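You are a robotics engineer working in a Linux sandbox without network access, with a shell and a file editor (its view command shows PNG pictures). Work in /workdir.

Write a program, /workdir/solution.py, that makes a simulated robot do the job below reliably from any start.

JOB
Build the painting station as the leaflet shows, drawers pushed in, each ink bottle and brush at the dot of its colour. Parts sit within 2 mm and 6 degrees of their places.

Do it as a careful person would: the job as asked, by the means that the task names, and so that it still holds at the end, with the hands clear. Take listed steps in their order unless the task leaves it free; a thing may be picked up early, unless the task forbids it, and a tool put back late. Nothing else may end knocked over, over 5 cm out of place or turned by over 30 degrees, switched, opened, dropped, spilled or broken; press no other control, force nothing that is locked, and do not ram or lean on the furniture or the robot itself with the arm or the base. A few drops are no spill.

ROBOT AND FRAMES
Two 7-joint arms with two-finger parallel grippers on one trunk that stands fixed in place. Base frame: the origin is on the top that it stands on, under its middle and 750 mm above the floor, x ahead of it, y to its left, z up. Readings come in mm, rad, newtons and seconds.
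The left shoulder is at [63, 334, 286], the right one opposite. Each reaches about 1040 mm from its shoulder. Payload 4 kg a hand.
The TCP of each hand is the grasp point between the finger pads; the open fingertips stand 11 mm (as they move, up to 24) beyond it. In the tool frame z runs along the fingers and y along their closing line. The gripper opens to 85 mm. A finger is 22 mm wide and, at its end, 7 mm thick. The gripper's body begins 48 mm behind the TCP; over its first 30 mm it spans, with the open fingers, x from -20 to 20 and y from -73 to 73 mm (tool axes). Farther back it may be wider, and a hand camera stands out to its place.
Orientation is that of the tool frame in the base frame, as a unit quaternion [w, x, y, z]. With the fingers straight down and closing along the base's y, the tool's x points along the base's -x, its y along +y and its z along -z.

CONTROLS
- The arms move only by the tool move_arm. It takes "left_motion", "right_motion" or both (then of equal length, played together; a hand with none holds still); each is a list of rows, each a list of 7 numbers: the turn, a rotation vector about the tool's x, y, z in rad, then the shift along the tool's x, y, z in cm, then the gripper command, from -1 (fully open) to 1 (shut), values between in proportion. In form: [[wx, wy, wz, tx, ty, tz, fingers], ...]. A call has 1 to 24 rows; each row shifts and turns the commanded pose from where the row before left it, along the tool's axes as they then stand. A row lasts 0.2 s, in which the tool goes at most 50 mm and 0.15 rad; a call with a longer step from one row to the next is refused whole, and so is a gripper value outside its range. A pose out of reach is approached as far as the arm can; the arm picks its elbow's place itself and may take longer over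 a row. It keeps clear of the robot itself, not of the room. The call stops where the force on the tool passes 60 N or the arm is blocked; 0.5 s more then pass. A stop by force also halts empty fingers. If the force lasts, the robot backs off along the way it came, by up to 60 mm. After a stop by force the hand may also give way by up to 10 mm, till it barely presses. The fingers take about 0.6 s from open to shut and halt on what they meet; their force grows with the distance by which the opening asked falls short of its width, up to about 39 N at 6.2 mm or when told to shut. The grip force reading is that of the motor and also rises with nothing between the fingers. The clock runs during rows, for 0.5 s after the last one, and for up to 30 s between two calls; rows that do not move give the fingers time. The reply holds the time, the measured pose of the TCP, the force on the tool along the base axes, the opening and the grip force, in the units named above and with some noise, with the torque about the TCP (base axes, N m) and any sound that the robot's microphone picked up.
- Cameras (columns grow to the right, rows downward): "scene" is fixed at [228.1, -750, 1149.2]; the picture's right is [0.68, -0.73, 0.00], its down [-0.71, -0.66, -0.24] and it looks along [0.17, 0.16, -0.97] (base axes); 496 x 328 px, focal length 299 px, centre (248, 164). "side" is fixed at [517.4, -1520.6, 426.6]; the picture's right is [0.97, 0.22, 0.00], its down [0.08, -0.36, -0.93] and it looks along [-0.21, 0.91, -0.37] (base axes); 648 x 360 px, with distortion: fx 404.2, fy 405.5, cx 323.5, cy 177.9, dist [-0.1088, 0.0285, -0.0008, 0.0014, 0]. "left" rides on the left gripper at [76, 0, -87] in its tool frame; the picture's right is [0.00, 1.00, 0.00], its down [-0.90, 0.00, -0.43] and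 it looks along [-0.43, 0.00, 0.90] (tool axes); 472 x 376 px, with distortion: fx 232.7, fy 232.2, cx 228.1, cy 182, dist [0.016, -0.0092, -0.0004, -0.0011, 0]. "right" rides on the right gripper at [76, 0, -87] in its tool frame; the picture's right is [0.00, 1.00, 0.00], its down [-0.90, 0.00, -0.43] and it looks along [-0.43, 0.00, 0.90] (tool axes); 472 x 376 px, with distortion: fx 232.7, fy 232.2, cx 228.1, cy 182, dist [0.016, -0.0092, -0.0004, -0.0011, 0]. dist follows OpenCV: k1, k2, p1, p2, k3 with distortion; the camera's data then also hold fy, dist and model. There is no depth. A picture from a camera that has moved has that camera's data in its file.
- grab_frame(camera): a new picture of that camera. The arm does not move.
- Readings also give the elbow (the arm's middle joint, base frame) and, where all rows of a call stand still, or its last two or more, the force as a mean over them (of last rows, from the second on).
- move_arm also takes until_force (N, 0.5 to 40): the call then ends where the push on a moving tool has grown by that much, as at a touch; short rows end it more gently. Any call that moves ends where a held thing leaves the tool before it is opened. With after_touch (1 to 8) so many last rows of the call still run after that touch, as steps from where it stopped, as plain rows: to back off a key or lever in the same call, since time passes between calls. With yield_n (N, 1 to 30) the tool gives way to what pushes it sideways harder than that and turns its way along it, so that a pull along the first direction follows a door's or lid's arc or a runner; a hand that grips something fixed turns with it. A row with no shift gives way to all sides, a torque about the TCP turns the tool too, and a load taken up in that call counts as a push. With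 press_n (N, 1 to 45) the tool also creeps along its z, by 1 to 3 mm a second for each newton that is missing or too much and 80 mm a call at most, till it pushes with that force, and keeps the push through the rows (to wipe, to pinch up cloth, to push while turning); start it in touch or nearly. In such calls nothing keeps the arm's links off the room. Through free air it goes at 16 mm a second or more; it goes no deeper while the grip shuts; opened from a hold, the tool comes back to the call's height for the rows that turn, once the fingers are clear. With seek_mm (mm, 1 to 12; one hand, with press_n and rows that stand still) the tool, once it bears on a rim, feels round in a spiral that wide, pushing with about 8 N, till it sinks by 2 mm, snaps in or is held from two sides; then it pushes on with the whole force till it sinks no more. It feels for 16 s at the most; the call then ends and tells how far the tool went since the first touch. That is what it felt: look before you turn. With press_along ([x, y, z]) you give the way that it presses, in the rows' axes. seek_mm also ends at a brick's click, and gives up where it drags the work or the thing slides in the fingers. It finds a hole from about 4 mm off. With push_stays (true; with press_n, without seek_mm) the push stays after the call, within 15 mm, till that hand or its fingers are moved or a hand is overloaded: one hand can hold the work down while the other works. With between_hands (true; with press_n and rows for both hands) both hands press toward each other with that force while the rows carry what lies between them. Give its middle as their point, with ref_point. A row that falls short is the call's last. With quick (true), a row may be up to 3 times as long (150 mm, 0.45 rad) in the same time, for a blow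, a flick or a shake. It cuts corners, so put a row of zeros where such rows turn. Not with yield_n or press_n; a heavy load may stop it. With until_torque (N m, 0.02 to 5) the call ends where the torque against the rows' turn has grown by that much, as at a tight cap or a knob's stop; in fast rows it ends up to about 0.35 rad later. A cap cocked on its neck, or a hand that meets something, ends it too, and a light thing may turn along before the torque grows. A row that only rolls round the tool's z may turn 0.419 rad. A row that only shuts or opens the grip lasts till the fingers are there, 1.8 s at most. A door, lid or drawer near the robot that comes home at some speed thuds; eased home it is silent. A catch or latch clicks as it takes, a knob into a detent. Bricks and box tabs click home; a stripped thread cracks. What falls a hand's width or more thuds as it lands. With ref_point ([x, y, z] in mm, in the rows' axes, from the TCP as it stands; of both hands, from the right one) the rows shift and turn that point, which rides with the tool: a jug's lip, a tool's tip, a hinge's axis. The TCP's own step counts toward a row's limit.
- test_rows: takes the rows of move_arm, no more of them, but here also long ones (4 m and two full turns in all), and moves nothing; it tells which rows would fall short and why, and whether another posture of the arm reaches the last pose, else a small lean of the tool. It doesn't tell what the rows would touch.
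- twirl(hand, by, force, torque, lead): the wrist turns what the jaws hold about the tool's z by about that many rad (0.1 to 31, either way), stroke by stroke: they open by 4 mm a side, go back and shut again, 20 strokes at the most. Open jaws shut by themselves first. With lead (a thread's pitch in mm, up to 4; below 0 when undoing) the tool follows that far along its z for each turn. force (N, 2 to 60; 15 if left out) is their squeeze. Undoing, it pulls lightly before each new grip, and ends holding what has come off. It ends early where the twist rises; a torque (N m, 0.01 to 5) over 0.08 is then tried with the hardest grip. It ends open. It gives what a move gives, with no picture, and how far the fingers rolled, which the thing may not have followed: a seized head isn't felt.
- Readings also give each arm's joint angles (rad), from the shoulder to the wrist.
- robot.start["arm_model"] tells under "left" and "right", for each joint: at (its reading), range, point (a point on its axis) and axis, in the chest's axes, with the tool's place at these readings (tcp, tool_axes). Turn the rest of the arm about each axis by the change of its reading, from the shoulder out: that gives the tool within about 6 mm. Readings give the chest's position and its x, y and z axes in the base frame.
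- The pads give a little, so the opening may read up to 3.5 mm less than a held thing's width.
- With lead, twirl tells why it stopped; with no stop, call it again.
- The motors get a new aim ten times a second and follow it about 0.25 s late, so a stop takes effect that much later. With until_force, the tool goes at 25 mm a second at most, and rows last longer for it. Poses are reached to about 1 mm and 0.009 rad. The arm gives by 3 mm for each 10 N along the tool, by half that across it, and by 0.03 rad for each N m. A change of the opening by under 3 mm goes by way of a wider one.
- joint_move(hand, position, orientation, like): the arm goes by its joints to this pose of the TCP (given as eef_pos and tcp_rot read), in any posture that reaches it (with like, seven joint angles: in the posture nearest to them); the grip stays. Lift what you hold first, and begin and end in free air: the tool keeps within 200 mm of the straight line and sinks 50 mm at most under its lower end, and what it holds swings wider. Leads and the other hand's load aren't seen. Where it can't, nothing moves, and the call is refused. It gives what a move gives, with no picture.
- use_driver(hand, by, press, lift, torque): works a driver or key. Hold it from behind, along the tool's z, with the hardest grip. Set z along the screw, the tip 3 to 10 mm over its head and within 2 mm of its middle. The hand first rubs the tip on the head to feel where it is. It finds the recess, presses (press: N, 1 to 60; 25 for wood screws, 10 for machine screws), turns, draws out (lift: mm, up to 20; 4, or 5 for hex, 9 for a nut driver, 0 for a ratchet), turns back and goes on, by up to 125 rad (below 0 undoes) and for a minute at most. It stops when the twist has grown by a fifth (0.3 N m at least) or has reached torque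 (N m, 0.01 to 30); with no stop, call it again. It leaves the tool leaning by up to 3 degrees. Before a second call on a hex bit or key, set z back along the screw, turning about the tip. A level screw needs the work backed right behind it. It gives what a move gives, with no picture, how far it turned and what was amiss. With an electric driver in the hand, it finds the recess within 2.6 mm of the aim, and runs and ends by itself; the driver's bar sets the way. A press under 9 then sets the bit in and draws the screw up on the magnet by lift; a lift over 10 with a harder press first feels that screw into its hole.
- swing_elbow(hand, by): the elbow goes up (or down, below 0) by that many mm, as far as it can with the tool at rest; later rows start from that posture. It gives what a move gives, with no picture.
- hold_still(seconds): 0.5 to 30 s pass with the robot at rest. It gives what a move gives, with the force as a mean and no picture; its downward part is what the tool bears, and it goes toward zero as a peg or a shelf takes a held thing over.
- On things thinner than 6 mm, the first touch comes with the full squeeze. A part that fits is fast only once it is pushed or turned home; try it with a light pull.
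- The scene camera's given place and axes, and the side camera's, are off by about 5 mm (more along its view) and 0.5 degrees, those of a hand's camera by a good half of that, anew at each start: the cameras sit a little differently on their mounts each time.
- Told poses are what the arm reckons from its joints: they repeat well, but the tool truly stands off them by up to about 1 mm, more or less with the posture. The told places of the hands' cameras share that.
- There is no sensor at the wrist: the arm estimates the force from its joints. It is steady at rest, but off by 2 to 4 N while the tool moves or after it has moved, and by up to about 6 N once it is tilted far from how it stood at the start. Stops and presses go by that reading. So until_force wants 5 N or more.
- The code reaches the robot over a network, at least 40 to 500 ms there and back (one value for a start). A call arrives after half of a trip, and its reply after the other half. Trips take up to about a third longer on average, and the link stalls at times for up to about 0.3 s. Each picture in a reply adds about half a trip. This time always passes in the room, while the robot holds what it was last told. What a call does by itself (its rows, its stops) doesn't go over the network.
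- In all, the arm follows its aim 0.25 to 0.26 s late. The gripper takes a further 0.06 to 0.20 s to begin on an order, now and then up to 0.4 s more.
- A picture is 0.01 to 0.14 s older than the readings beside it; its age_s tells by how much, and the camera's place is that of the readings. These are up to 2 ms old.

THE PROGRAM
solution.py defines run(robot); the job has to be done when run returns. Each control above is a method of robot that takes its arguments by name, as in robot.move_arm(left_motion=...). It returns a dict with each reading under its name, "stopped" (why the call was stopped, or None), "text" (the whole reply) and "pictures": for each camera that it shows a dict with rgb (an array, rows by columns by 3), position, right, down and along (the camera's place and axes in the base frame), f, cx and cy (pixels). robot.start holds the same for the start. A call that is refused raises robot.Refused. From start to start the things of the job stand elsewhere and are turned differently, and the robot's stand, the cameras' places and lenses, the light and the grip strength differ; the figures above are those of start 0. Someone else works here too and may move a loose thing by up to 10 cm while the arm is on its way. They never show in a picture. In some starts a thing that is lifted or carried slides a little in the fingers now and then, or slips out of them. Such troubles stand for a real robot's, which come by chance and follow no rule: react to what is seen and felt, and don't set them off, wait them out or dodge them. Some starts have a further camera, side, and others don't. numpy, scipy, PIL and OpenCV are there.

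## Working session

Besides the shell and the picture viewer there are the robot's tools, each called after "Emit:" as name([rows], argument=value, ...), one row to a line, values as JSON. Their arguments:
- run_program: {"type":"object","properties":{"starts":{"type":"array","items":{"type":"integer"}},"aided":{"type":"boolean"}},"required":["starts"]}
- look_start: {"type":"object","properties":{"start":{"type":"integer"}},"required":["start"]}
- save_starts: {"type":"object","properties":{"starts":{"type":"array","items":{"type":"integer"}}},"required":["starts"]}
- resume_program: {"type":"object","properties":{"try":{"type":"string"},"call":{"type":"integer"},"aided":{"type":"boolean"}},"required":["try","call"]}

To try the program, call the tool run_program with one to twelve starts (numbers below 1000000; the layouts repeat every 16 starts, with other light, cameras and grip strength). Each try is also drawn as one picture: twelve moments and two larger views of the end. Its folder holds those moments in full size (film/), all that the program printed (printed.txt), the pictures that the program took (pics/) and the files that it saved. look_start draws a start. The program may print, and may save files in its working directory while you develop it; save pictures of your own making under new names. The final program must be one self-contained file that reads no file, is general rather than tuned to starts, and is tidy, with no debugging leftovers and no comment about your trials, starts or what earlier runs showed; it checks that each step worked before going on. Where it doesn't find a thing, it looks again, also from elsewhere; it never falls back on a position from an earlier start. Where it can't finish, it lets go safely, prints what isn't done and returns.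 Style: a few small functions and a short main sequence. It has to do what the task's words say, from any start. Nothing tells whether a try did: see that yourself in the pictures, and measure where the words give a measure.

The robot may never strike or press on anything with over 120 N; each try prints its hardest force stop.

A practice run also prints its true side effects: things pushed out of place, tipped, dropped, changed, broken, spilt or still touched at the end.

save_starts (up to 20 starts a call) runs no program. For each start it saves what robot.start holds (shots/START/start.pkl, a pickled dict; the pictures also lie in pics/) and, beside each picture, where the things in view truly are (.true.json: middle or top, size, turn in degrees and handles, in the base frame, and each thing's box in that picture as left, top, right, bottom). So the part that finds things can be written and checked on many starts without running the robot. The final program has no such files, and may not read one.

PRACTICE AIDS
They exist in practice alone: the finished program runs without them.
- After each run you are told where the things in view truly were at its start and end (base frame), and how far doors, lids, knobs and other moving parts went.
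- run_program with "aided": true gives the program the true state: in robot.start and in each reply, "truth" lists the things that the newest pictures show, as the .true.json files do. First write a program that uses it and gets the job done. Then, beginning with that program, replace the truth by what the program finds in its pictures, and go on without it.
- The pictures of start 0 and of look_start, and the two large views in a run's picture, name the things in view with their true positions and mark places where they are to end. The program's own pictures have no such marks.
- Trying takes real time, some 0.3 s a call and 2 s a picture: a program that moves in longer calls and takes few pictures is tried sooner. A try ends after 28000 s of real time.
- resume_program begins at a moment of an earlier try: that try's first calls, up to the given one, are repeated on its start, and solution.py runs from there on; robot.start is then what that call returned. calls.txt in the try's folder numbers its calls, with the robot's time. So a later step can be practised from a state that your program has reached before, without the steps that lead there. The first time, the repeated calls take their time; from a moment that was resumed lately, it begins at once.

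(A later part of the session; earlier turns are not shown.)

Emit:
run_program(starts=[97,99,101,102,103,104,105,106,107,108,109,110], aided=true)

```text
start 97: the program ran to its end; ended at 45 s after 31 calls; force stops 0; side effects: none; picture: runs/012_start97/film.png
truly, at the start (base frame, mm): station base middle [275.0, -600.0, 21.0], turned 90.0 degrees; station upright middle [195.0, -880.0, 40.0], turned 90.0 degrees; station upright middle [195.0, -835.0, 40.0], turned 90.0 degrees; station upright middle [195.0, -790.0, 40.0], turned 90.0 degrees; bottle deck middle [409.0, -627.0, 15.0], turned -121.0 degrees; little drawer middle [301.0, -990.0, 15.0], turned 85.0 degrees; little drawer middle [305.0, -789.0, 24.0], turned -74.0 degrees; rail post middle [270.0, -410.0, 43.0], turned 90.0 degrees; rail post middle [270.0, -350.0, 43.0], turned 90.0 degrees; brush rail middle [381.0, -415.0, 14.0], turned 18.0 degrees; water pot middle [207.0, -256.0, 29.0], turned -12.0 degrees; yellow ink bottle middle [423.0, -808.0, 45.0], turned 175.0 degrees; orange ink bottle middle [399.0, -305.0, 45.0], turned -9.0 degrees; purple ink bottle middle [379.0, -912.0, 45.0], turned -50.0 degrees; teal ink bottle middle [451.0, -875.0, 45.0], turned -131.0 degrees; red mop brush middle [185.0, -321.0, 94.0], turned 90.0 degrees
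truly, at the end (base frame, mm): station base middle [275.0, -600.0, 21.0], turned 90.0 degrees; station upright middle [195.0, -880.0, 40.0], turned 90.0 degrees; station upright middle [195.0, -835.0, 40.0], turned 90.0 degrees; station upright middle [195.0, -790.0, 40.0], turned 90.0 degrees; bottle deck middle [409.0, -627.0, 15.0], turned -121.0 degrees; little drawer middle [301.0, -990.0, 15.0], turned 85.0 degrees; little drawer middle [305.0, -789.0, 24.0], turned -74.0 degrees; rail post middle [270.0, -410.0, 43.0], turned 90.0 degrees; rail post middle [270.0, -350.0, 43.0], turned 90.0 degrees; brush rail middle [381.0, -415.0, 14.0], turned 18.0 degrees; water pot middle [207.0, -256.0, 29.0], turned -12.0 degrees; yellow ink bottle middle [423.0, -808.0, 45.0], turned 175.0 degrees; orange ink bottle middle [399.0, -305.0, 45.0], turned -9.0 degrees; purple ink bottle middle [379.0, -912.0, 45.0], turned -50.0 degrees; teal ink bottle middle [451.0, -875.0, 45.0], turned -131.0 degrees; red mop brush middle [185.0, -321.0, 94.0], turned 90.0 degrees

start 99: the program ran to its end; ended at 43 s after 30 calls; force stops 0; side effects: none; picture: runs/012_start99/film.png
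truly, at the start (base frame, mm): station base middle [326.0, -587.0, 21.0], turned 91.0 degrees; station upright middle [249.0, -868.0, 40.0], turned 91.0 degrees; station upright middle [249.0, -823.0, 40.0], turned 91.0 degrees; station upright middle [248.0, -778.0, 40.0], turned 91.0 degrees; bottle deck middle [481.0, -595.0, 15.0], turned 91.0 degrees; little drawer middle [365.0, -927.0, 24.0], turned 161.0 degrees; little drawer middle [333.0, -765.0, 24.0], turned -4.0 degrees; rail post middle [319.0, -397.0, 43.0], turned 91.0 degrees; rail post middle [318.0, -337.0, 43.0], turned 91.0 degrees; brush rail middle [448.0, -461.0, 14.0], turned 124.0 degrees; water pot middle [499.0, -231.0, 29.0], turned 48.0 degrees; yellow ink bottle middle [465.0, -710.0, 45.0], turned 89.0 degrees; orange ink bottle middle [426.0, -241.0, 45.0], turned -59.0 degrees; purple ink bottle middle [490.0, -918.0, 45.0], turned -84.0 degrees; teal ink bottle middle [439.0, -782.0, 45.0], turned -72.0 degrees; red mop brush middle [233.0, -309.0, 94.0], turned 91.0 degrees
truly, at the end (base frame, mm): station base middle [326.0, -587.0, 21.0], turned 91.0 degrees; station upright middle [249.0, -868.0, 40.0], turned 91.0 degrees; station upright middle [249.0, -823.0, 40.0], turned 91.0 degrees; station upright middle [248.0, -778.0, 40.0], turned 91.0 degrees; bottle deck middle [481.0, -595.0, 15.0], turned 91.0 degrees; little drawer middle [365.0, -927.0, 24.0], turned 161.0 degrees; little drawer middle [333.0, -765.0, 24.0], turned -4.0 degrees; rail post middle [319.0, -397.0, 43.0], turned 91.0 degrees; rail post middle [318.0, -337.0, 43.0], turned 91.0 degrees; brush rail middle [448.0, -461.0, 14.0], turned 124.0 degrees; water pot middle [499.0, -231.0, 29.0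], turned 48.0 degrees; yellow ink bottle middle [465.0, -710.0, 45.0], turned 89.0 degrees; orange ink bottle middle [426.0, -241.0, 45.0], turned -59.0 degrees; purple ink bottle middle [490.0, -918.0, 45.0], turned -84.0 degrees; teal ink bottle middle [439.0, -782.0, 45.0], turned -72.0 degrees; red mop brush middle [233.0, -309.0, 94.0], turned 91.0 degrees

start 101: the program ran to its end; ended at 54 s after 31 calls; force stops 0; side effects: none; picture: runs/012_start101/film.png
truly, at the start (base frame, mm): station base middle [280.0, -589.0, 21.0], turned 90.0 degrees; station upright middle [202.0, -870.0, 40.0], turned 90.0 degrees; station upright middle [202.0, -825.0, 40.0], turned 90.0 degrees; station upright middle [202.0, -780.0, 40.0], turned 90.0 degrees; bottle deck middle [456.0, -575.0, 15.0], turned 68.0 degrees; little drawer middle [341.0, -979.0, 19.0], turned -71.0 degrees; little drawer middle [297.0, -777.0, 24.0], turned -1.0 degrees; rail post middle [274.0, -400.0, 43.0], turned 90.0 degrees; rail post middle [273.0, -340.0, 43.0], turned 90.0 degrees; brush rail middle [375.0, -491.0, 14.0], turned -90.0 degrees; water pot middle [350.0, -363.0, 29.0], turned 34.0 degrees; yellow ink bottle middle [415.0, -699.0, 45.0], turned -110.0 degrees; orange ink bottle middle [467.0, -313.0, 45.0], turned 87.0 degrees; purple ink bottle middle [424.0, -895.0, 45.0], turned -134.0 degrees; teal ink bottle middle [382.0, -770.0, 45.0], turned 128.0 degrees; red mop brush middle [188.0, -311.0, 94.0], turned 90.0 degrees
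truly, at the end (base frame, mm): station base middle [280.0, -589.0, 21.0], turned 90.0 degrees; station upright middle [202.0, -870.0, 40.0], turned 90.0 degrees; station upright middle [202.0, -825.0, 40.0], turned 90.0 degrees; station upright middle [202.0, -780.0, 40.0], turned 90.0 degrees; bottle deck middle [456.0, -575.0, 15.0], turned 68.0 degrees; little drawer middle [341.0, -979.0, 19.0], turned -71.0 degrees; little drawer middle [297.0, -777.0, 24.0], turned -1.0 degrees; rail post middle [274.0, -400.0, 43.0], turned 90.0 degrees; rail post middle [273.0, -340.0, 43.0], turned 90.0 degrees; brush rail middle [375.0, -491.0, 14.0], turned -90.0 degrees; water pot middle [350.0, -363.0, 29.0], turned 34.0 degrees; yellow ink bottle middle [415.0, -699.0, 45.0], turned -110.0 degrees; orange ink bottle middle [467.0, -313.0, 45.0], turned 87.0 degrees; purple ink bottle middle [424.0, -895.0, 45.0], turned -134.0 degrees; teal ink bottle middle [382.0, -770.0, 45.0], turned 128.0 degrees; red mop brush middle [188.0, -311.0, 94.0], turned 90.0 degrees

start 102: the program ran to its end; ended at 46 s after 31 calls; force stops 0; side effects: none; picture: runs/012_start102/film.png
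truly, at the start (base frame, mm): station base middle [233.0, -648.0, 21.0], turned 66.0 degrees; station upright middle [191.0, -910.0, 40.0], turned 89.0 degrees; station upright middle [192.0, -865.0, 40.0], turned 89.0 degrees; station upright middle [192.0, -820.0, 40.0], turned 89.0 degrees; bottle deck middle [432.0, -726.0, 15.0], turned -2.0 degrees; little drawer middle [283.0, -908.0, 24.0], turned -149.0 degrees; little drawer middle [310.0, -827.0, 24.0], turned 89.0 degrees; rail post middle [274.0, -441.0, 43.0], turned 89.0 degrees; rail post middle [276.0, -381.0, 43.0], turned 89.0 degrees; brush rail middle [362.0, -422.0, 14.0], turned 163.0 degrees; water pot middle [199.0, -300.0, 29.0], turned -173.0 degrees; yellow ink bottle middle [470.0, -821.0, 45.0], turned -50.0 degrees; orange ink bottle middle [431.0, -280.0, 45.0], turned -108.0 degrees; purple ink bottle middle [390.0, -906.0, 45.0], turned 79.0 degrees; teal ink bottle middle [446.0, -871.0, 45.0], turned 44.0 degrees; red mop brush middle [191.0, -350.0, 94.0], turned 89.0 degrees
truly, at the end (base frame, mm): station base middle [233.0, -648.0, 21.0], turned 66.0 degrees; station upright middle [191.0, -910.0, 40.0], turned 89.0 degrees; station upright middle [192.0, -865.0, 40.0], turned 89.0 degrees; station upright middle [192.0, -820.0, 40.0], turned 89.0 degrees; bottle deck middle [432.0, -726.0, 15.0], turned -2.0 degrees; little drawer middle [283.0, -908.0, 24.0], turned -149.0 degrees; little drawer middle [310.0, -827.0, 24.0], turned 89.0 degrees; rail post middle [274.0, -441.0, 43.0], turned 89.0 degrees; rail post middle [276.0, -381.0, 43.0], turned 89.0 degrees; brush rail middle [362.0, -422.0, 14.0], turned 163.0 degrees; water pot middle [199.0, -300.0,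 29.0], turned -173.0 degrees; yellow ink bottle middle [470.0, -821.0, 45.0], turned -50.0 degrees; orange ink bottle middle [431.0, -280.0, 45.0], turned -108.0 degrees; purple ink bottle middle [390.0, -906.0, 45.0], turned 79.0 degrees; teal ink bottle middle [446.0, -871.0, 45.0], turned 44.0 degrees; red mop brush middle [191.0, -350.0, 94.0], turned 89.0 degrees

start 103: the program ran to its end; ended at 51 s after 30 calls; force stops 0; side effects: none; picture: runs/012_start103/film.png
truly, at the start (base frame, mm): station base middle [199.0, -627.0, 21.0], turned -94.0 degrees; station upright middle [195.0, -880.0, 40.0], turned 90.0 degrees; station upright middle [195.0, -835.0, 40.0], turned 90.0 degrees; station upright middle [195.0, -790.0, 40.0], turned 90.0 degrees; bottle deck middle [392.0, -641.0, 15.0], turned 89.0 degrees; little drawer middle [359.0, -948.0, 24.0], turned 161.0 degrees; little drawer middle [329.0, -785.0, 24.0], turned -29.0 degrees; rail post middle [270.0, -410.0, 43.0], turned 90.0 degrees; rail post middle [270.0, -350.0, 43.0], turned 90.0 degrees; brush rail middle [469.0, -441.0, 14.0], turned 109.0 degrees; water pot middle [363.0, -488.0, 29.0], turned 12.0 degrees; yellow ink bottle middle [479.0, -710.0, 45.0], turned 130.0 degrees; orange ink bottle middle [482.0, -278.0, 45.0], turned -34.0 degrees; purple ink bottle middle [496.0, -845.0, 36.0], turned -138.0 degrees; teal ink bottle middle [400.0, -808.0, 45.0], turned 49.0 degrees; red mop brush middle [185.0, -321.0, 94.0], turned 90.0 degrees
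truly, at the end (base frame, mm): station base middle [199.0, -627.0, 21.0], turned -94.0 degrees; station upright middle [195.0, -880.0, 40.0], turned 90.0 degrees; station upright middle [195.0, -835.0, 40.0], turned 90.0 degrees; station upright middle [195.0, -790.0, 40.0], turned 90.0 degrees; bottle deck middle [392.0, -641.0, 15.0], turned 89.0 degrees; little drawer middle [359.0, -948.0, 24.0], turned 161.0 degrees; little drawer middle [329.0, -785.0, 24.0], turned -29.0 degrees; rail post middle [270.0, -410.0, 43.0], turned 90.0 degrees; rail post middle [270.0, -350.0, 43.0], turned 90.0 degrees; brush rail middle [469.0, -441.0, 14.0], turned 109.0 degrees; water pot middle [363.0, -488.0, 29.0], turned 12.0 degrees; yellow ink bottle middle [479.0, -710.0, 45.0], turned 130.0 degrees; orange ink bottle middle [482.0, -278.0, 45.0], turned -34.0 degrees; purple ink bottle middle [496.0, -845.0, 36.0], turned -138.0 degrees; teal ink bottle middle [400.0, -808.0, 45.0], turned 49.0 degrees; red mop brush middle [185.0, -321.0, 94.0], turned 90.0 degrees

start 104: the program ran to its end; ended at 45 s after 30 calls; force stops 0; side effects: none; picture: runs/012_start104/film.png
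truly, at the start (base frame, mm): station base middle [255.0, -654.0, 21.0], turned -61.0 degrees; station upright middle [195.0, -930.0, 40.0], turned 90.0 degrees; station upright middle [195.0, -885.0, 40.0], turned 90.0 degrees; station upright middle [195.0, -840.0, 40.0], turned 90.0 degrees; bottle deck middle [430.0, -660.0, 15.0], turned 90.0 degrees; little drawer middle [336.0, -957.0, 24.0], turned -27.0 degrees; little drawer middle [321.0, -846.0, 24.0], turned -143.0 degrees; rail post middle [270.0, -460.0, 43.0], turned 90.0 degrees; rail post middle [270.0, -400.0, 43.0], turned 90.0 degrees; brush rail middle [452.0, -461.0, 14.0], turned -12.0 degrees; water pot middle [434.0, -369.0, 29.0], turned 63.0 degrees; yellow ink bottle middle [496.0, -741.0, 36.0], turned 64.0 degrees; orange ink bottle middle [342.0, -265.0, 36.0], turned 21.0 degrees; purple ink bottle middle [450.0, -909.0, 45.0], turned -62.0 degrees; teal ink bottle middle [498.0, -854.0, 36.0], turned 121.0 degrees; red mop brush middle [185.0, -371.0, 94.0], turned 90.0 degrees
truly, at the end (base frame, mm): station base middle [255.0, -654.0, 21.0], turned -61.0 degrees; station upright middle [195.0, -930.0, 40.0], turned 90.0 degrees; station upright middle [195.0, -885.0, 40.0], turned 90.0 degrees; station upright middle [195.0, -840.0, 40.0], turned 90.0 degrees; bottle deck middle [430.0, -660.0, 15.0], turned 90.0 degrees; little drawer middle [336.0, -957.0, 24.0], turned -27.0 degrees; little drawer middle [321.0, -846.0, 24.0], turned -143.0 degrees; rail post middle [270.0, -460.0, 43.0], turned 90.0 degrees; rail post middle [270.0, -400.0, 43.0], turned 90.0 degrees; brush rail middle [452.0, -461.0, 14.0], turned -12.0 degrees; water pot middle [434.0, -369.0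, 29.0], turned 63.0 degrees; yellow ink bottle middle [496.0, -741.0, 36.0], turned 64.0 degrees; orange ink bottle middle [342.0, -265.0, 36.0], turned 21.0 degrees; purple ink bottle middle [450.0, -909.0, 45.0], turned -62.0 degrees; teal ink bottle middle [498.0, -854.0, 36.0], turned 121.0 degrees; red mop brush middle [185.0, -371.0, 94.0], turned 90.0 degrees

start 105: the program ran to its end; ended at 44 s after 31 calls; force stops 0; side effects: none; picture: runs/012_start105/film.png
truly, at the start (base frame, mm): station base middle [299.0, -539.0, 21.0], turned -89.0 degrees; station upright middle [197.0, -860.0, 40.0], turned 90.0 degrees; station upright middle [197.0, -815.0, 40.0], turned 90.0 degrees; station upright middle [197.0, -770.0, 40.0], turned 90.0 degrees; bottle deck middle [432.0, -590.0, 15.0], turned 90.0 degrees; little drawer middle [322.0, -952.0, 22.0], turned 142.0 degrees; little drawer middle [299.0, -813.0, 24.0], turned 119.0 degrees; rail post middle [272.0, -390.0, 43.0], turned 90.0 degrees; rail post middle [272.0, -330.0, 43.0], turned 90.0 degrees; brush rail middle [425.0, -362.0, 14.0], turned -76.0 degrees; water pot middle [438.0, -207.0, 25.0], turned -6.0 degrees; yellow ink bottle middle [470.0, -717.0, 45.0], turned 78.0 degrees; orange ink bottle middle [337.0, -318.0, 45.0], turned 9.0 degrees; purple ink bottle middle [391.0, -939.0, 45.0], turned -14.0 degrees; teal ink bottle middle [443.0, -786.0, 45.0], turned 129.0 degrees; red mop brush middle [187.0, -301.0, 94.0], turned 90.0 degrees
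truly, at the end (base frame, mm): station base middle [299.0, -539.0, 21.0], turned -89.0 degrees; station upright middle [197.0, -860.0, 40.0], turned 90.0 degrees; station upright middle [197.0, -815.0, 40.0], turned 90.0 degrees; station upright middle [197.0, -770.0, 40.0], turned 90.0 degrees; bottle deck middle [432.0, -590.0, 15.0], turned 90.0 degrees; little drawer middle [322.0, -952.0, 22.0], turned 142.0 degrees; little drawer middle [299.0, -813.0, 24.0], turned 119.0 degrees; rail post middle [272.0, -390.0, 43.0], turned 90.0 degrees; rail post middle [272.0, -330.0, 43.0], turned 90.0 degrees; brush rail middle [425.0, -362.0, 14.0], turned -76.0 degrees; water pot middle [438.0, -207.0, 25.0], turned -6.0 degrees; yellow ink bottle middle [470.0, -717.0, 45.0], turned 78.0 degrees; orange ink bottle middle [337.0, -318.0, 45.0], turned 9.0 degrees; purple ink bottle middle [391.0, -939.0, 45.0], turned -14.0 degrees; teal ink bottle middle [443.0, -786.0, 45.0], turned 129.0 degrees; red mop brush middle [187.0, -301.0, 94.0], turned 90.0 degrees

start 106: the program ran to its end; ended at 45 s after 30 calls; force stops 0; side effects: none; picture: runs/012_start106/film.png
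truly, at the start (base frame, mm): station base middle [314.0, -608.0, 21.0], turned -92.0 degrees; station upright middle [245.0, -918.0, 40.0], turned 90.0 degrees; station upright middle [246.0, -873.0, 40.0], turned 90.0 degrees; station upright middle [246.0, -828.0, 40.0], turned 90.0 degrees; bottle deck middle [466.0, -664.0, 15.0], turned 152.0 degrees; little drawer middle [409.0, -917.0, 24.0], turned -158.0 degrees; little drawer middle [324.0, -835.0, 24.0], turned -171.0 degrees; rail post middle [322.0, -449.0, 43.0], turned 90.0 degrees; rail post middle [322.0, -389.0, 43.0], turned 90.0 degrees; brush rail middle [297.0, -264.0, 12.0], turned 38.0 degrees; water pot middle [433.0, -433.0, 29.0], turned 91.0 degrees; yellow ink bottle middle [433.0, -812.0, 45.0], turned -175.0 degrees; orange ink bottle middle [435.0, -362.0, 45.0], turned 62.0 degrees; purple ink bottle middle [427.0, -1100.0, 36.0], turned 18.0 degrees; teal ink bottle middle [489.0, -857.0, 45.0], turned 55.0 degrees; red mop brush middle [237.0, -359.0, 94.0], turned 90.0 degrees
truly, at the end (base frame, mm): station base middle [314.0, -608.0, 21.0], turned -92.0 degrees; station upright middle [245.0, -918.0, 40.0], turned 90.0 degrees; station upright middle [246.0, -873.0, 40.0], turned 90.0 degrees; station upright middle [246.0, -828.0, 40.0], turned 90.0 degrees; bottle deck middle [466.0, -664.0, 15.0], turned 152.0 degrees; little drawer middle [409.0, -917.0, 24.0], turned -158.0 degrees; little drawer middle [324.0, -835.0, 24.0], turned -171.0 degrees; rail post middle [322.0, -449.0, 43.0], turned 90.0 degrees; rail post middle [322.0, -389.0, 43.0], turned 90.0 degrees; brush rail middle [297.0, -264.0, 12.0], turned 38.0 degrees; water pot middle [433.0, -433.0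, 29.0], turned 91.0 degrees; yellow ink bottle middle [433.0, -812.0, 45.0], turned -175.0 degrees; orange ink bottle middle [435.0, -362.0, 45.0], turned 62.0 degrees; purple ink bottle middle [427.0, -1100.0, 36.0], turned 18.0 degrees; teal ink bottle middle [489.0, -857.0, 45.0], turned 55.0 degrees; red mop brush middle [237.0, -359.0, 94.0], turned 90.0 degrees

start 107: the program ran to its end; ended at 41 s after 31 calls; force stops 0; side effects: none; picture: runs/012_start107/film.png
truly, at the start (base frame, mm): station base middle [270.0, -597.0, 21.0], turned 89.0 degrees; station upright middle [187.0, -876.0, 40.0], turned 89.0 degrees; station upright middle [187.0, -831.0, 40.0], turned 89.0 degrees; station upright middle [188.0, -786.0, 40.0], turned 89.0 degrees; bottle deck middle [423.0, -694.0, 15.0], turned -105.0 degrees; little drawer middle [259.0, -978.0, 20.0], turned -111.0 degrees; little drawer middle [281.0, -870.0, 24.0], turned -6.0 degrees; rail post middle [267.0, -407.0, 43.0], turned 89.0 degrees; rail post middle [268.0, -347.0, 43.0], turned 89.0 degrees; brush rail middle [229.0, -240.0, 14.0], turned 20.0 degrees; water pot middle [371.0, -435.0, 29.0], turned -31.0 degrees; yellow ink bottle middle [340.0, -771.0, 45.0], turned -2.0 degrees; orange ink bottle middle [352.0, -307.0, 45.0], turned -62.0 degrees; purple ink bottle middle [386.0, -1011.0, 10.0], turned -3.0 degrees; teal ink bottle middle [419.0, -831.0, 45.0], turned 21.0 degrees; red mop brush middle [184.0, -317.0, 94.0], turned 89.0 degrees
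truly, at the end (base frame, mm): station base middle [270.0, -597.0, 21.0], turned 89.0 degrees; station upright middle [187.0, -876.0, 40.0], turned 89.0 degrees; station upright middle [187.0, -831.0, 40.0], turned 89.0 degrees; station upright middle [188.0, -786.0, 40.0], turned 89.0 degrees; bottle deck middle [423.0, -694.0, 15.0], turned -105.0 degrees; little drawer middle [259.0, -978.0, 20.0], turned -111.0 degrees; little drawer middle [281.0, -870.0, 24.0], turned -6.0 degrees; rail post middle [267.0, -407.0, 43.0], turned 89.0 degrees; rail post middle [268.0, -347.0, 43.0], turned 89.0 degrees; brush rail middle [229.0, -240.0, 14.0], turned 20.0 degrees; water pot middle [371.0, -435.0, 29.0], turned -31.0 degrees; yellow ink bottle middle [340.0, -771.0, 45.0], turned -2.0 degrees; orange ink bottle middle [352.0, -307.0, 45.0], turned -62.0 degrees; purple ink bottle middle [386.0, -1011.0, 10.0], turned -3.0 degrees; teal ink bottle middle [419.0, -831.0, 45.0], turned 21.0 degrees; red mop brush middle [184.0, -317.0, 94.0], turned 89.0 degrees

start 108: the program ran to its end; ended at 42 s after 30 calls; force stops 0; side effects: none; picture: runs/012_start108/film.png
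truly, at the start (base frame, mm): station base middle [291.0, -522.0, 21.0], turned 123.0 degrees; station upright middle [249.0, -821.0, 40.0], turned 90.0 degrees; station upright middle [249.0, -776.0, 40.0], turned 90.0 degrees; station upright middle [249.0, -731.0, 40.0], turned 90.0 degrees; bottle deck middle [500.0, -574.0, 15.0], turned -91.0 degrees; little drawer middle [286.0, -889.0, 24.0], turned -89.0 degrees; little drawer middle [366.0, -736.0, 24.0], turned 90.0 degrees; rail post middle [323.0, -351.0, 43.0], turned 90.0 degrees; rail post middle [323.0, -291.0, 43.0], turned 90.0 degrees; brush rail middle [520.0, -321.0, 14.0], turned 120.0 degrees; water pot middle [484.0, -417.0, 29.0], turned 102.0 degrees; yellow ink bottle middle [510.0, -728.0, 45.0], turned -155.0 degrees; orange ink bottle middle [500.0, -221.0, 45.0], turned -19.0 degrees; purple ink bottle middle [379.0, -883.0, 45.0], turned -42.0 degrees; teal ink bottle middle [379.0, -797.0, 45.0], turned -134.0 degrees; red mop brush middle [238.0, -262.0, 94.0], turned 90.0 degrees
truly, at the end (base frame, mm): station base middle [291.0, -522.0, 21.0], turned 123.0 degrees; station upright middle [249.0, -821.0, 40.0], turned 90.0 degrees; station upright middle [249.0, -776.0, 40.0], turned 90.0 degrees; station upright middle [249.0, -731.0, 40.0], turned 90.0 degrees; bottle deck middle [500.0, -574.0, 15.0], turned -91.0 degrees; little drawer middle [286.0, -889.0, 24.0], turned -89.0 degrees; little drawer middle [366.0, -736.0, 24.0], turned 90.0 degrees; rail post middle [323.0, -351.0, 43.0], turned 90.0 degrees; rail post middle [323.0, -291.0, 43.0], turned 90.0 degrees; brush rail middle [520.0, -321.0, 14.0], turned 120.0 degrees; water pot middle [484.0, -417.0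, 29.0], turned 102.0 degrees; yellow ink bottle middle [510.0, -728.0, 45.0], turned -155.0 degrees; orange ink bottle middle [500.0, -221.0, 45.0], turned -19.0 degrees; purple ink bottle middle [379.0, -883.0, 45.0], turned -42.0 degrees; teal ink bottle middle [379.0, -797.0, 45.0], turned -134.0 degrees; red mop brush middle [238.0, -262.0, 94.0], turned 90.0 degrees

start 109: the program ran to its end; ended at 39 s after 30 calls; force stops 0; side effects: none; picture: runs/012_start109/film.png
truly, at the start (base frame, mm): station base middle [322.0, -546.0, 21.0], turned 90.0 degrees; station upright middle [244.0, -827.0, 40.0], turned 90.0 degrees; station upright middle [244.0, -782.0, 40.0], turned 90.0 degrees; station upright middle [243.0, -737.0, 40.0], turned 90.0 degrees; bottle deck middle [500.0, -562.0, 15.0], turned -88.0 degrees; little drawer middle [335.0, -814.0, 24.0], turned 88.0 degrees; little drawer middle [375.0, -743.0, 24.0], turned -88.0 degrees; rail post middle [317.0, -356.0, 43.0], turned 90.0 degrees; rail post middle [316.0, -296.0, 43.0], turned 90.0 degrees; brush rail middle [435.0, -342.0, 14.0], turned -158.0 degrees; water pot middle [292.0, -236.0, 29.0], turned 166.0 degrees; yellow ink bottle middle [411.0, -662.0, 45.0], turned -162.0 degrees; orange ink bottle middle [543.0, -235.0, 36.0], turned 36.0 degrees; purple ink bottle middle [508.0, -857.0, 45.0], turned -109.0 degrees; teal ink bottle middle [477.0, -732.0, 45.0], turned -78.0 degrees; red mop brush middle [231.0, -268.0, 94.0], turned 90.0 degrees
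truly, at the end (base frame, mm): station base middle [322.0, -546.0, 21.0], turned 90.0 degrees; station upright middle [244.0, -827.0, 40.0], turned 90.0 degrees; station upright middle [244.0, -782.0, 40.0], turned 90.0 degrees; station upright middle [243.0, -737.0, 40.0], turned 90.0 degrees; bottle deck middle [500.0, -562.0, 15.0], turned -88.0 degrees; little drawer middle [335.0, -814.0, 24.0], turned 88.0 degrees; little drawer middle [375.0, -743.0, 24.0], turned -88.0 degrees; rail post middle [317.0, -356.0, 43.0], turned 90.0 degrees; rail post middle [316.0, -296.0, 43.0], turned 90.0 degrees; brush rail middle [435.0, -342.0, 14.0], turned -158.0 degrees; water pot middle [292.0, -236.0, 29.0], turned 166.0 degrees; yellow ink bottle middle [411.0, -662.0, 45.0], turned -162.0 degrees; orange ink bottle middle [543.0, -235.0, 36.0], turned 36.0 degrees; purple ink bottle middle [508.0, -857.0, 45.0], turned -109.0 degrees; teal ink bottle middle [477.0, -732.0, 45.0], turned -78.0 degrees; red mop brush middle [231.0, -268.0, 94.0], turned 90.0 degrees

start 110: the program ran to its end; ended at 41 s after 30 calls; force stops 0; side effects: none; picture: runs/012_start110/film.png
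truly, at the start (base frame, mm): station base middle [303.0, -583.0, 21.0], turned 43.0 degrees; station upright middle [239.0, -862.0, 40.0], turned 89.0 degrees; station upright middle [240.0, -817.0, 40.0], turned 89.0 degrees; station upright middle [241.0, -772.0, 40.0], turned 89.0 degrees; bottle deck middle [485.0, -633.0, 15.0], turned -105.0 degrees; little drawer middle [336.0, -905.0, 24.0], turned 68.0 degrees; little drawer middle [350.0, -813.0, 24.0], turned -147.0 degrees; rail post middle [325.0, -394.0, 43.0], turned 89.0 degrees; rail post middle [326.0, -334.0, 43.0], turned 89.0 degrees; brush rail middle [294.0, -236.0, 14.0], turned 148.0 degrees; water pot middle [434.0, -334.0, 29.0], turned 88.0 degrees; yellow ink bottle middle [449.0, -747.0, 45.0], turned 119.0 degrees; orange ink bottle middle [496.0, -277.0, 45.0], turned 147.0 degrees; purple ink bottle middle [482.0, -987.0, 10.0], turned -2.0 degrees; teal ink bottle middle [449.0, -837.0, 45.0], turned 139.0 degrees; red mop brush middle [242.0, -303.0, 94.0], turned 89.0 degrees
truly, at the end (base frame, mm): station base middle [303.0, -583.0, 21.0], turned 43.0 degrees; station upright middle [239.0, -862.0, 40.0], turned 89.0 degrees; station upright middle [240.0, -817.0, 40.0], turned 89.0 degrees; station upright middle [241.0, -772.0, 40.0], turned 89.0 degrees; bottle deck middle [485.0, -633.0, 15.0], turned -105.0 degrees; little drawer middle [336.0, -905.0, 24.0], turned 68.0 degrees; little drawer middle [350.0, -813.0, 24.0], turned -147.0 degrees; rail post middle [325.0, -394.0, 43.0], turned 89.0 degrees; rail post middle [326.0, -334.0, 43.0], turned 89.0 degrees; brush rail middle [294.0, -236.0, 14.0], turned 148.0 degrees; water pot middle [434.0, -334.0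, 29.0], turned 88.0 degrees; yellow ink bottle middle [449.0, -747.0, 45.0], turned 119.0 degrees; orange ink bottle middle [496.0, -277.0, 45.0], turned 147.0 degrees; purple ink bottle middle [482.0, -987.0, 10.0], turned -2.0 degrees; teal ink bottle middle [449.0, -837.0, 45.0], turned 139.0 degrees; red mop brush middle [242.0, -303.0, 94.0], turned 89.0 degrees
```

```bash
cd /workdir; ls -d runs/012*; cat runs/012*/printed.txt; ls -l --time-style=full-iso runs/012*/o000.pkl
```

```text
runs/012_start101
runs/012_start102
runs/012_start103
runs/012_start104
runs/012_start105
runs/012_start106
runs/012_start107
runs/012_start108
runs/012_start109
runs/012_start110
runs/012_start97
runs/012_start99
-rw-r--r-- 1 agent agent 539090 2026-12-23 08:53:43.935467108 +0000 runs/012_start101/o000.pkl
-rw-r--r-- 1 agent agent 539087 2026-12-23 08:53:45.260241676 +0000 runs/012_start102/o000.pkl
-rw-r--r-- 1 agent agent 539087 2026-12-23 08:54:48.752514029 +0000 runs/012_start103/o000.pkl
-rw-r--r-- 1 agent agent 539081 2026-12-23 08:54:15.510335192 +0000 runs/012_start104/o000.pkl
-rw-r--r-- 1 agent agent 539096 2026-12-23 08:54:19.634123612 +0000 runs/012_start105/o000.pkl
-rw-r--r-- 1 agent agent 539094 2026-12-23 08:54:47.273074791 +0000 runs/012_start106/o000.pkl
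-rw-r--r-- 1 agent agent 539084 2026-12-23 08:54:13.380498089 +0000 runs/012_start107/o000.pkl
-rw-r--r-- 1 agent agent 539089 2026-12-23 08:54:46.446577070 +0000 runs/012_start108/o000.pkl
-rw-r--r-- 1 agent agent 539092 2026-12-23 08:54:13.621845462 +0000 runs/012_start109/o000.pkl
-rw-r--r-- 1 agent agent 539099 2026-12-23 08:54:47.240216377 +0000 runs/012_start110/o000.pkl
-rw-r--r-- 1 agent agent 539103 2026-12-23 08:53:45.404798419 +0000 runs/012_start97/o000.pkl
-rw-r--r-- 1 agent agent 539089 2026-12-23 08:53:42.474173473 +0000 runs/012_start99/o000.pkl
```

```bash
cd /workdir && ls && cat tools.py && cat dev/lib0.py
```

```text
dev
pics
runs
shots
solution.py
start0
tools.py
v
import cv2, numpy as np, sys, json, pickle
def mont(paths, out, cols=4, scale=1):
    ims=[cv2.imread(p) if isinstance(p,str) else p for p in paths]
    ims=[cv2.resize(i,None,fx=scale,fy=scale,interpolation=cv2.INTER_CUBIC) for i in ims if i is not None]
    h=max(i.shape[0] for i in ims); w=max(i.shape[1] for i in ims)
    rows=(len(ims)+cols-1)//cols
    M=np.zeros((rows*h,cols*w,3),np.uint8)
    for k,i in enumerate(ims):
        M[k//cols*h:k//cols*h+i.shape[0],k%cols*w:k%cols*w+i.shape[1]]=i
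    cv2.imwrite(out,M)
def crop(p,out,box,scale):
    i=cv2.imread(p)[box[1]:box[3],box[0]:box[2]]
    cv2.imwrite(out,cv2.resize(i,None,fx=scale,fy=scale,interpolation=cv2.INTER_CUBIC))
def ray(p,u,v):
    K=np.array([[p['f'],0,p['cx']],[0,p.get('fy',p['f']),p['cy']],[0,0,1.]])
    d=np.array(p.get('dist',np.zeros(5)),float)
    x,y=cv2.undistortPoints(np.array([[[u,v]]],float),K,d)[0,0]
    r=x*np.array(p['right'])+y*np.array(p['down'])+np.array(p['along'])
    return r/np.linalg.norm(r)
def onz(p,u,v,z):
    r=ray(p,u,v); o=np.array(p['position']); return o+r*(z-o[2])/r[2]
def tri(obs):
    A=np.zeros((3,3));b=np.zeros(3)
    for p,u,v in obs:
        r=ray(p,u,v);M=np.eye(3)-np.outer(r,r);A+=M;b+=M@np.array(p['position'])
    return np.linalg.solve(A,b)
def plot(series,out,w=1500,h=130):
    im=np.full((h*len(series),w,3),255,np.uint8)
    for k,(name,ys) in enumerate(series):
        ys=np.atleast_2d(ys); lo,hi=ys.min(),ys.max()+1e-9
        for y,c in zip(ys,[(0,0,255),(0,150,0),(255,0,0),(0,0,0)]):
            p=np.c_[np.linspace(5,w-5,len(y)),k*h+h-8-(y-lo)/(hi-lo)*(h-16)].astype(np.int32)
            cv2.polylines(im,[p],False,c,1,16)
        cv2.putText(im,'%s %.3f..%.3f'%(name,lo,hi),(5,k*h+14),0,.45,(0,0,0)); cv2.line(im,(0,k*h),(w,k*h),(200,200,200))
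    cv2.imwrite(out,im)
import numpy as np, pickle, os, time
from scipy.spatial.transform import Rotation as Rot
np.set_printoptions(precision=2,suppress=True,linewidth=170)
def Rq(q): return Rot.from_quat([q[1],q[2],q[3],q[0]]).as_matrix()
DOWN=np.diag([-1.,1,-1])
def Rz(a): return Rot.from_euler('z',a,degrees=True).as_matrix()
def Ry(a): return Rot.from_euler('y',a,degrees=True).as_matrix()
def Rx(a): return Rot.from_euler('x',a,degrees=True).as_matrix()
CAMP=np.array([76.,0,-87]); CAMA=np.array([-0.4306,0,0.9025])
class Arm:
    n=0
    def __init__(s,robot,h='right'):
        s.r=robot; s.h=h; s.grip=-1; s.upd(robot.start); s.cp=s.p.copy(); s.cR=s.R.copy()
    def upd(s,o):
        s.o=o; s.p=np.array(o[s.h+'_eef_pos']); s.R=Rq(o[s.h+'_tcp_rot']); return o
    def rows(s,p,R,step=45,turn=0.14):
        p0=s.cp; R0=s.cR
        w=Rot.from_matrix(R0.T@R).as_rotvec(); d=np.array(p)-p0
        n=max(1,int(np.ceil(max(np.linalg.norm(d)/step,np.linalg.norm(w)/turn))))
        out=[]
        for i in range(n):
            Ri=R0@Rot.from_rotvec(w*i/n).as_matrix()
            out.append([*map(float,w/n),*map(float,Ri.T@d/n/10),s.grip])
        s.cp=np.array(p,float); s.cR=R
        return out
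    def go(s,p,R=None,step=45,**k):
        R=s.cR if R is None else R
        rows=s.rows(p,R,step)
        for i in range(0,len(rows),24):
            o=s.upd(s.r.move_arm(**{s.h+'_motion':rows[i:i+24]},**k))
        if o['stopped'] or np.linalg.norm(s.p-p)>3:
            print('go',s.h,np.round(p,1),'->',s.p,o['stopped'],o[s.h+'_joint angles']); s.cp=s.p.copy(); s.cR=s.R.copy()
        return o
    def err(s): return s.p-s.cp, np.degrees(Rot.from_matrix(s.R@s.cR.T).as_rotvec())
    def width(s,w):
        s.grip=float(np.clip(1-w/42.5,-1,1)); return s.go(s.cp)
    def look(s,target,dist,R):
        cam=np.array(target)-R@CAMA*dist
        s.go(cam-R@CAMP,R)
        return s.snap()
    def snap(s,cam=None):
        o=s.r.grab_frame(camera=cam or s.h); o['last']=s.o
        pickle.dump(o,open('o%03d.pkl'%Arm.n,'wb')); Arm.n+=1
        return o
def ik(p,R):
    w=np.array(p)-309*R[:,2]-[60,-330,286]; d=np.linalg.norm(w); r=np.hypot(*w[:2])
    j1=np.arctan2(w[1],w[0])+np.arcsin(24.9/r)*SG
    j4=np.arccos(np.clip((d*d-420.8**2-314.3**2)/(2*420.8*314.3),-1,1))
    j2=np.arctan2(r,w[2])-np.arctan2(314.3*np.sin(j4),420.8+314.3*np.cos(j4))
    M=Rot.from_euler('ZY',[j1,j2+j4]).as_matrix().T@R@Rz(180)
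    a,b,c=Rot.from_matrix(M).as_euler('ZYZ')
    return [j1,j2,0,j4,-a,b,-c]
SG=0.25
def jm(s,p,R):
    q=Rot.from_matrix(R).as_quat(); t=s.o['time']; like=ik(p,R); w=time.time()
    o=s.upd(s.r.joint_move(hand=s.h,position=[float(x) for x in p],orientation=[float(q[3]),*map(float,q[:3])],like=[float(x) for x in like]))
    s.cp=np.array(p,float); s.cR=R

    return o
Arm.jm=jm
```

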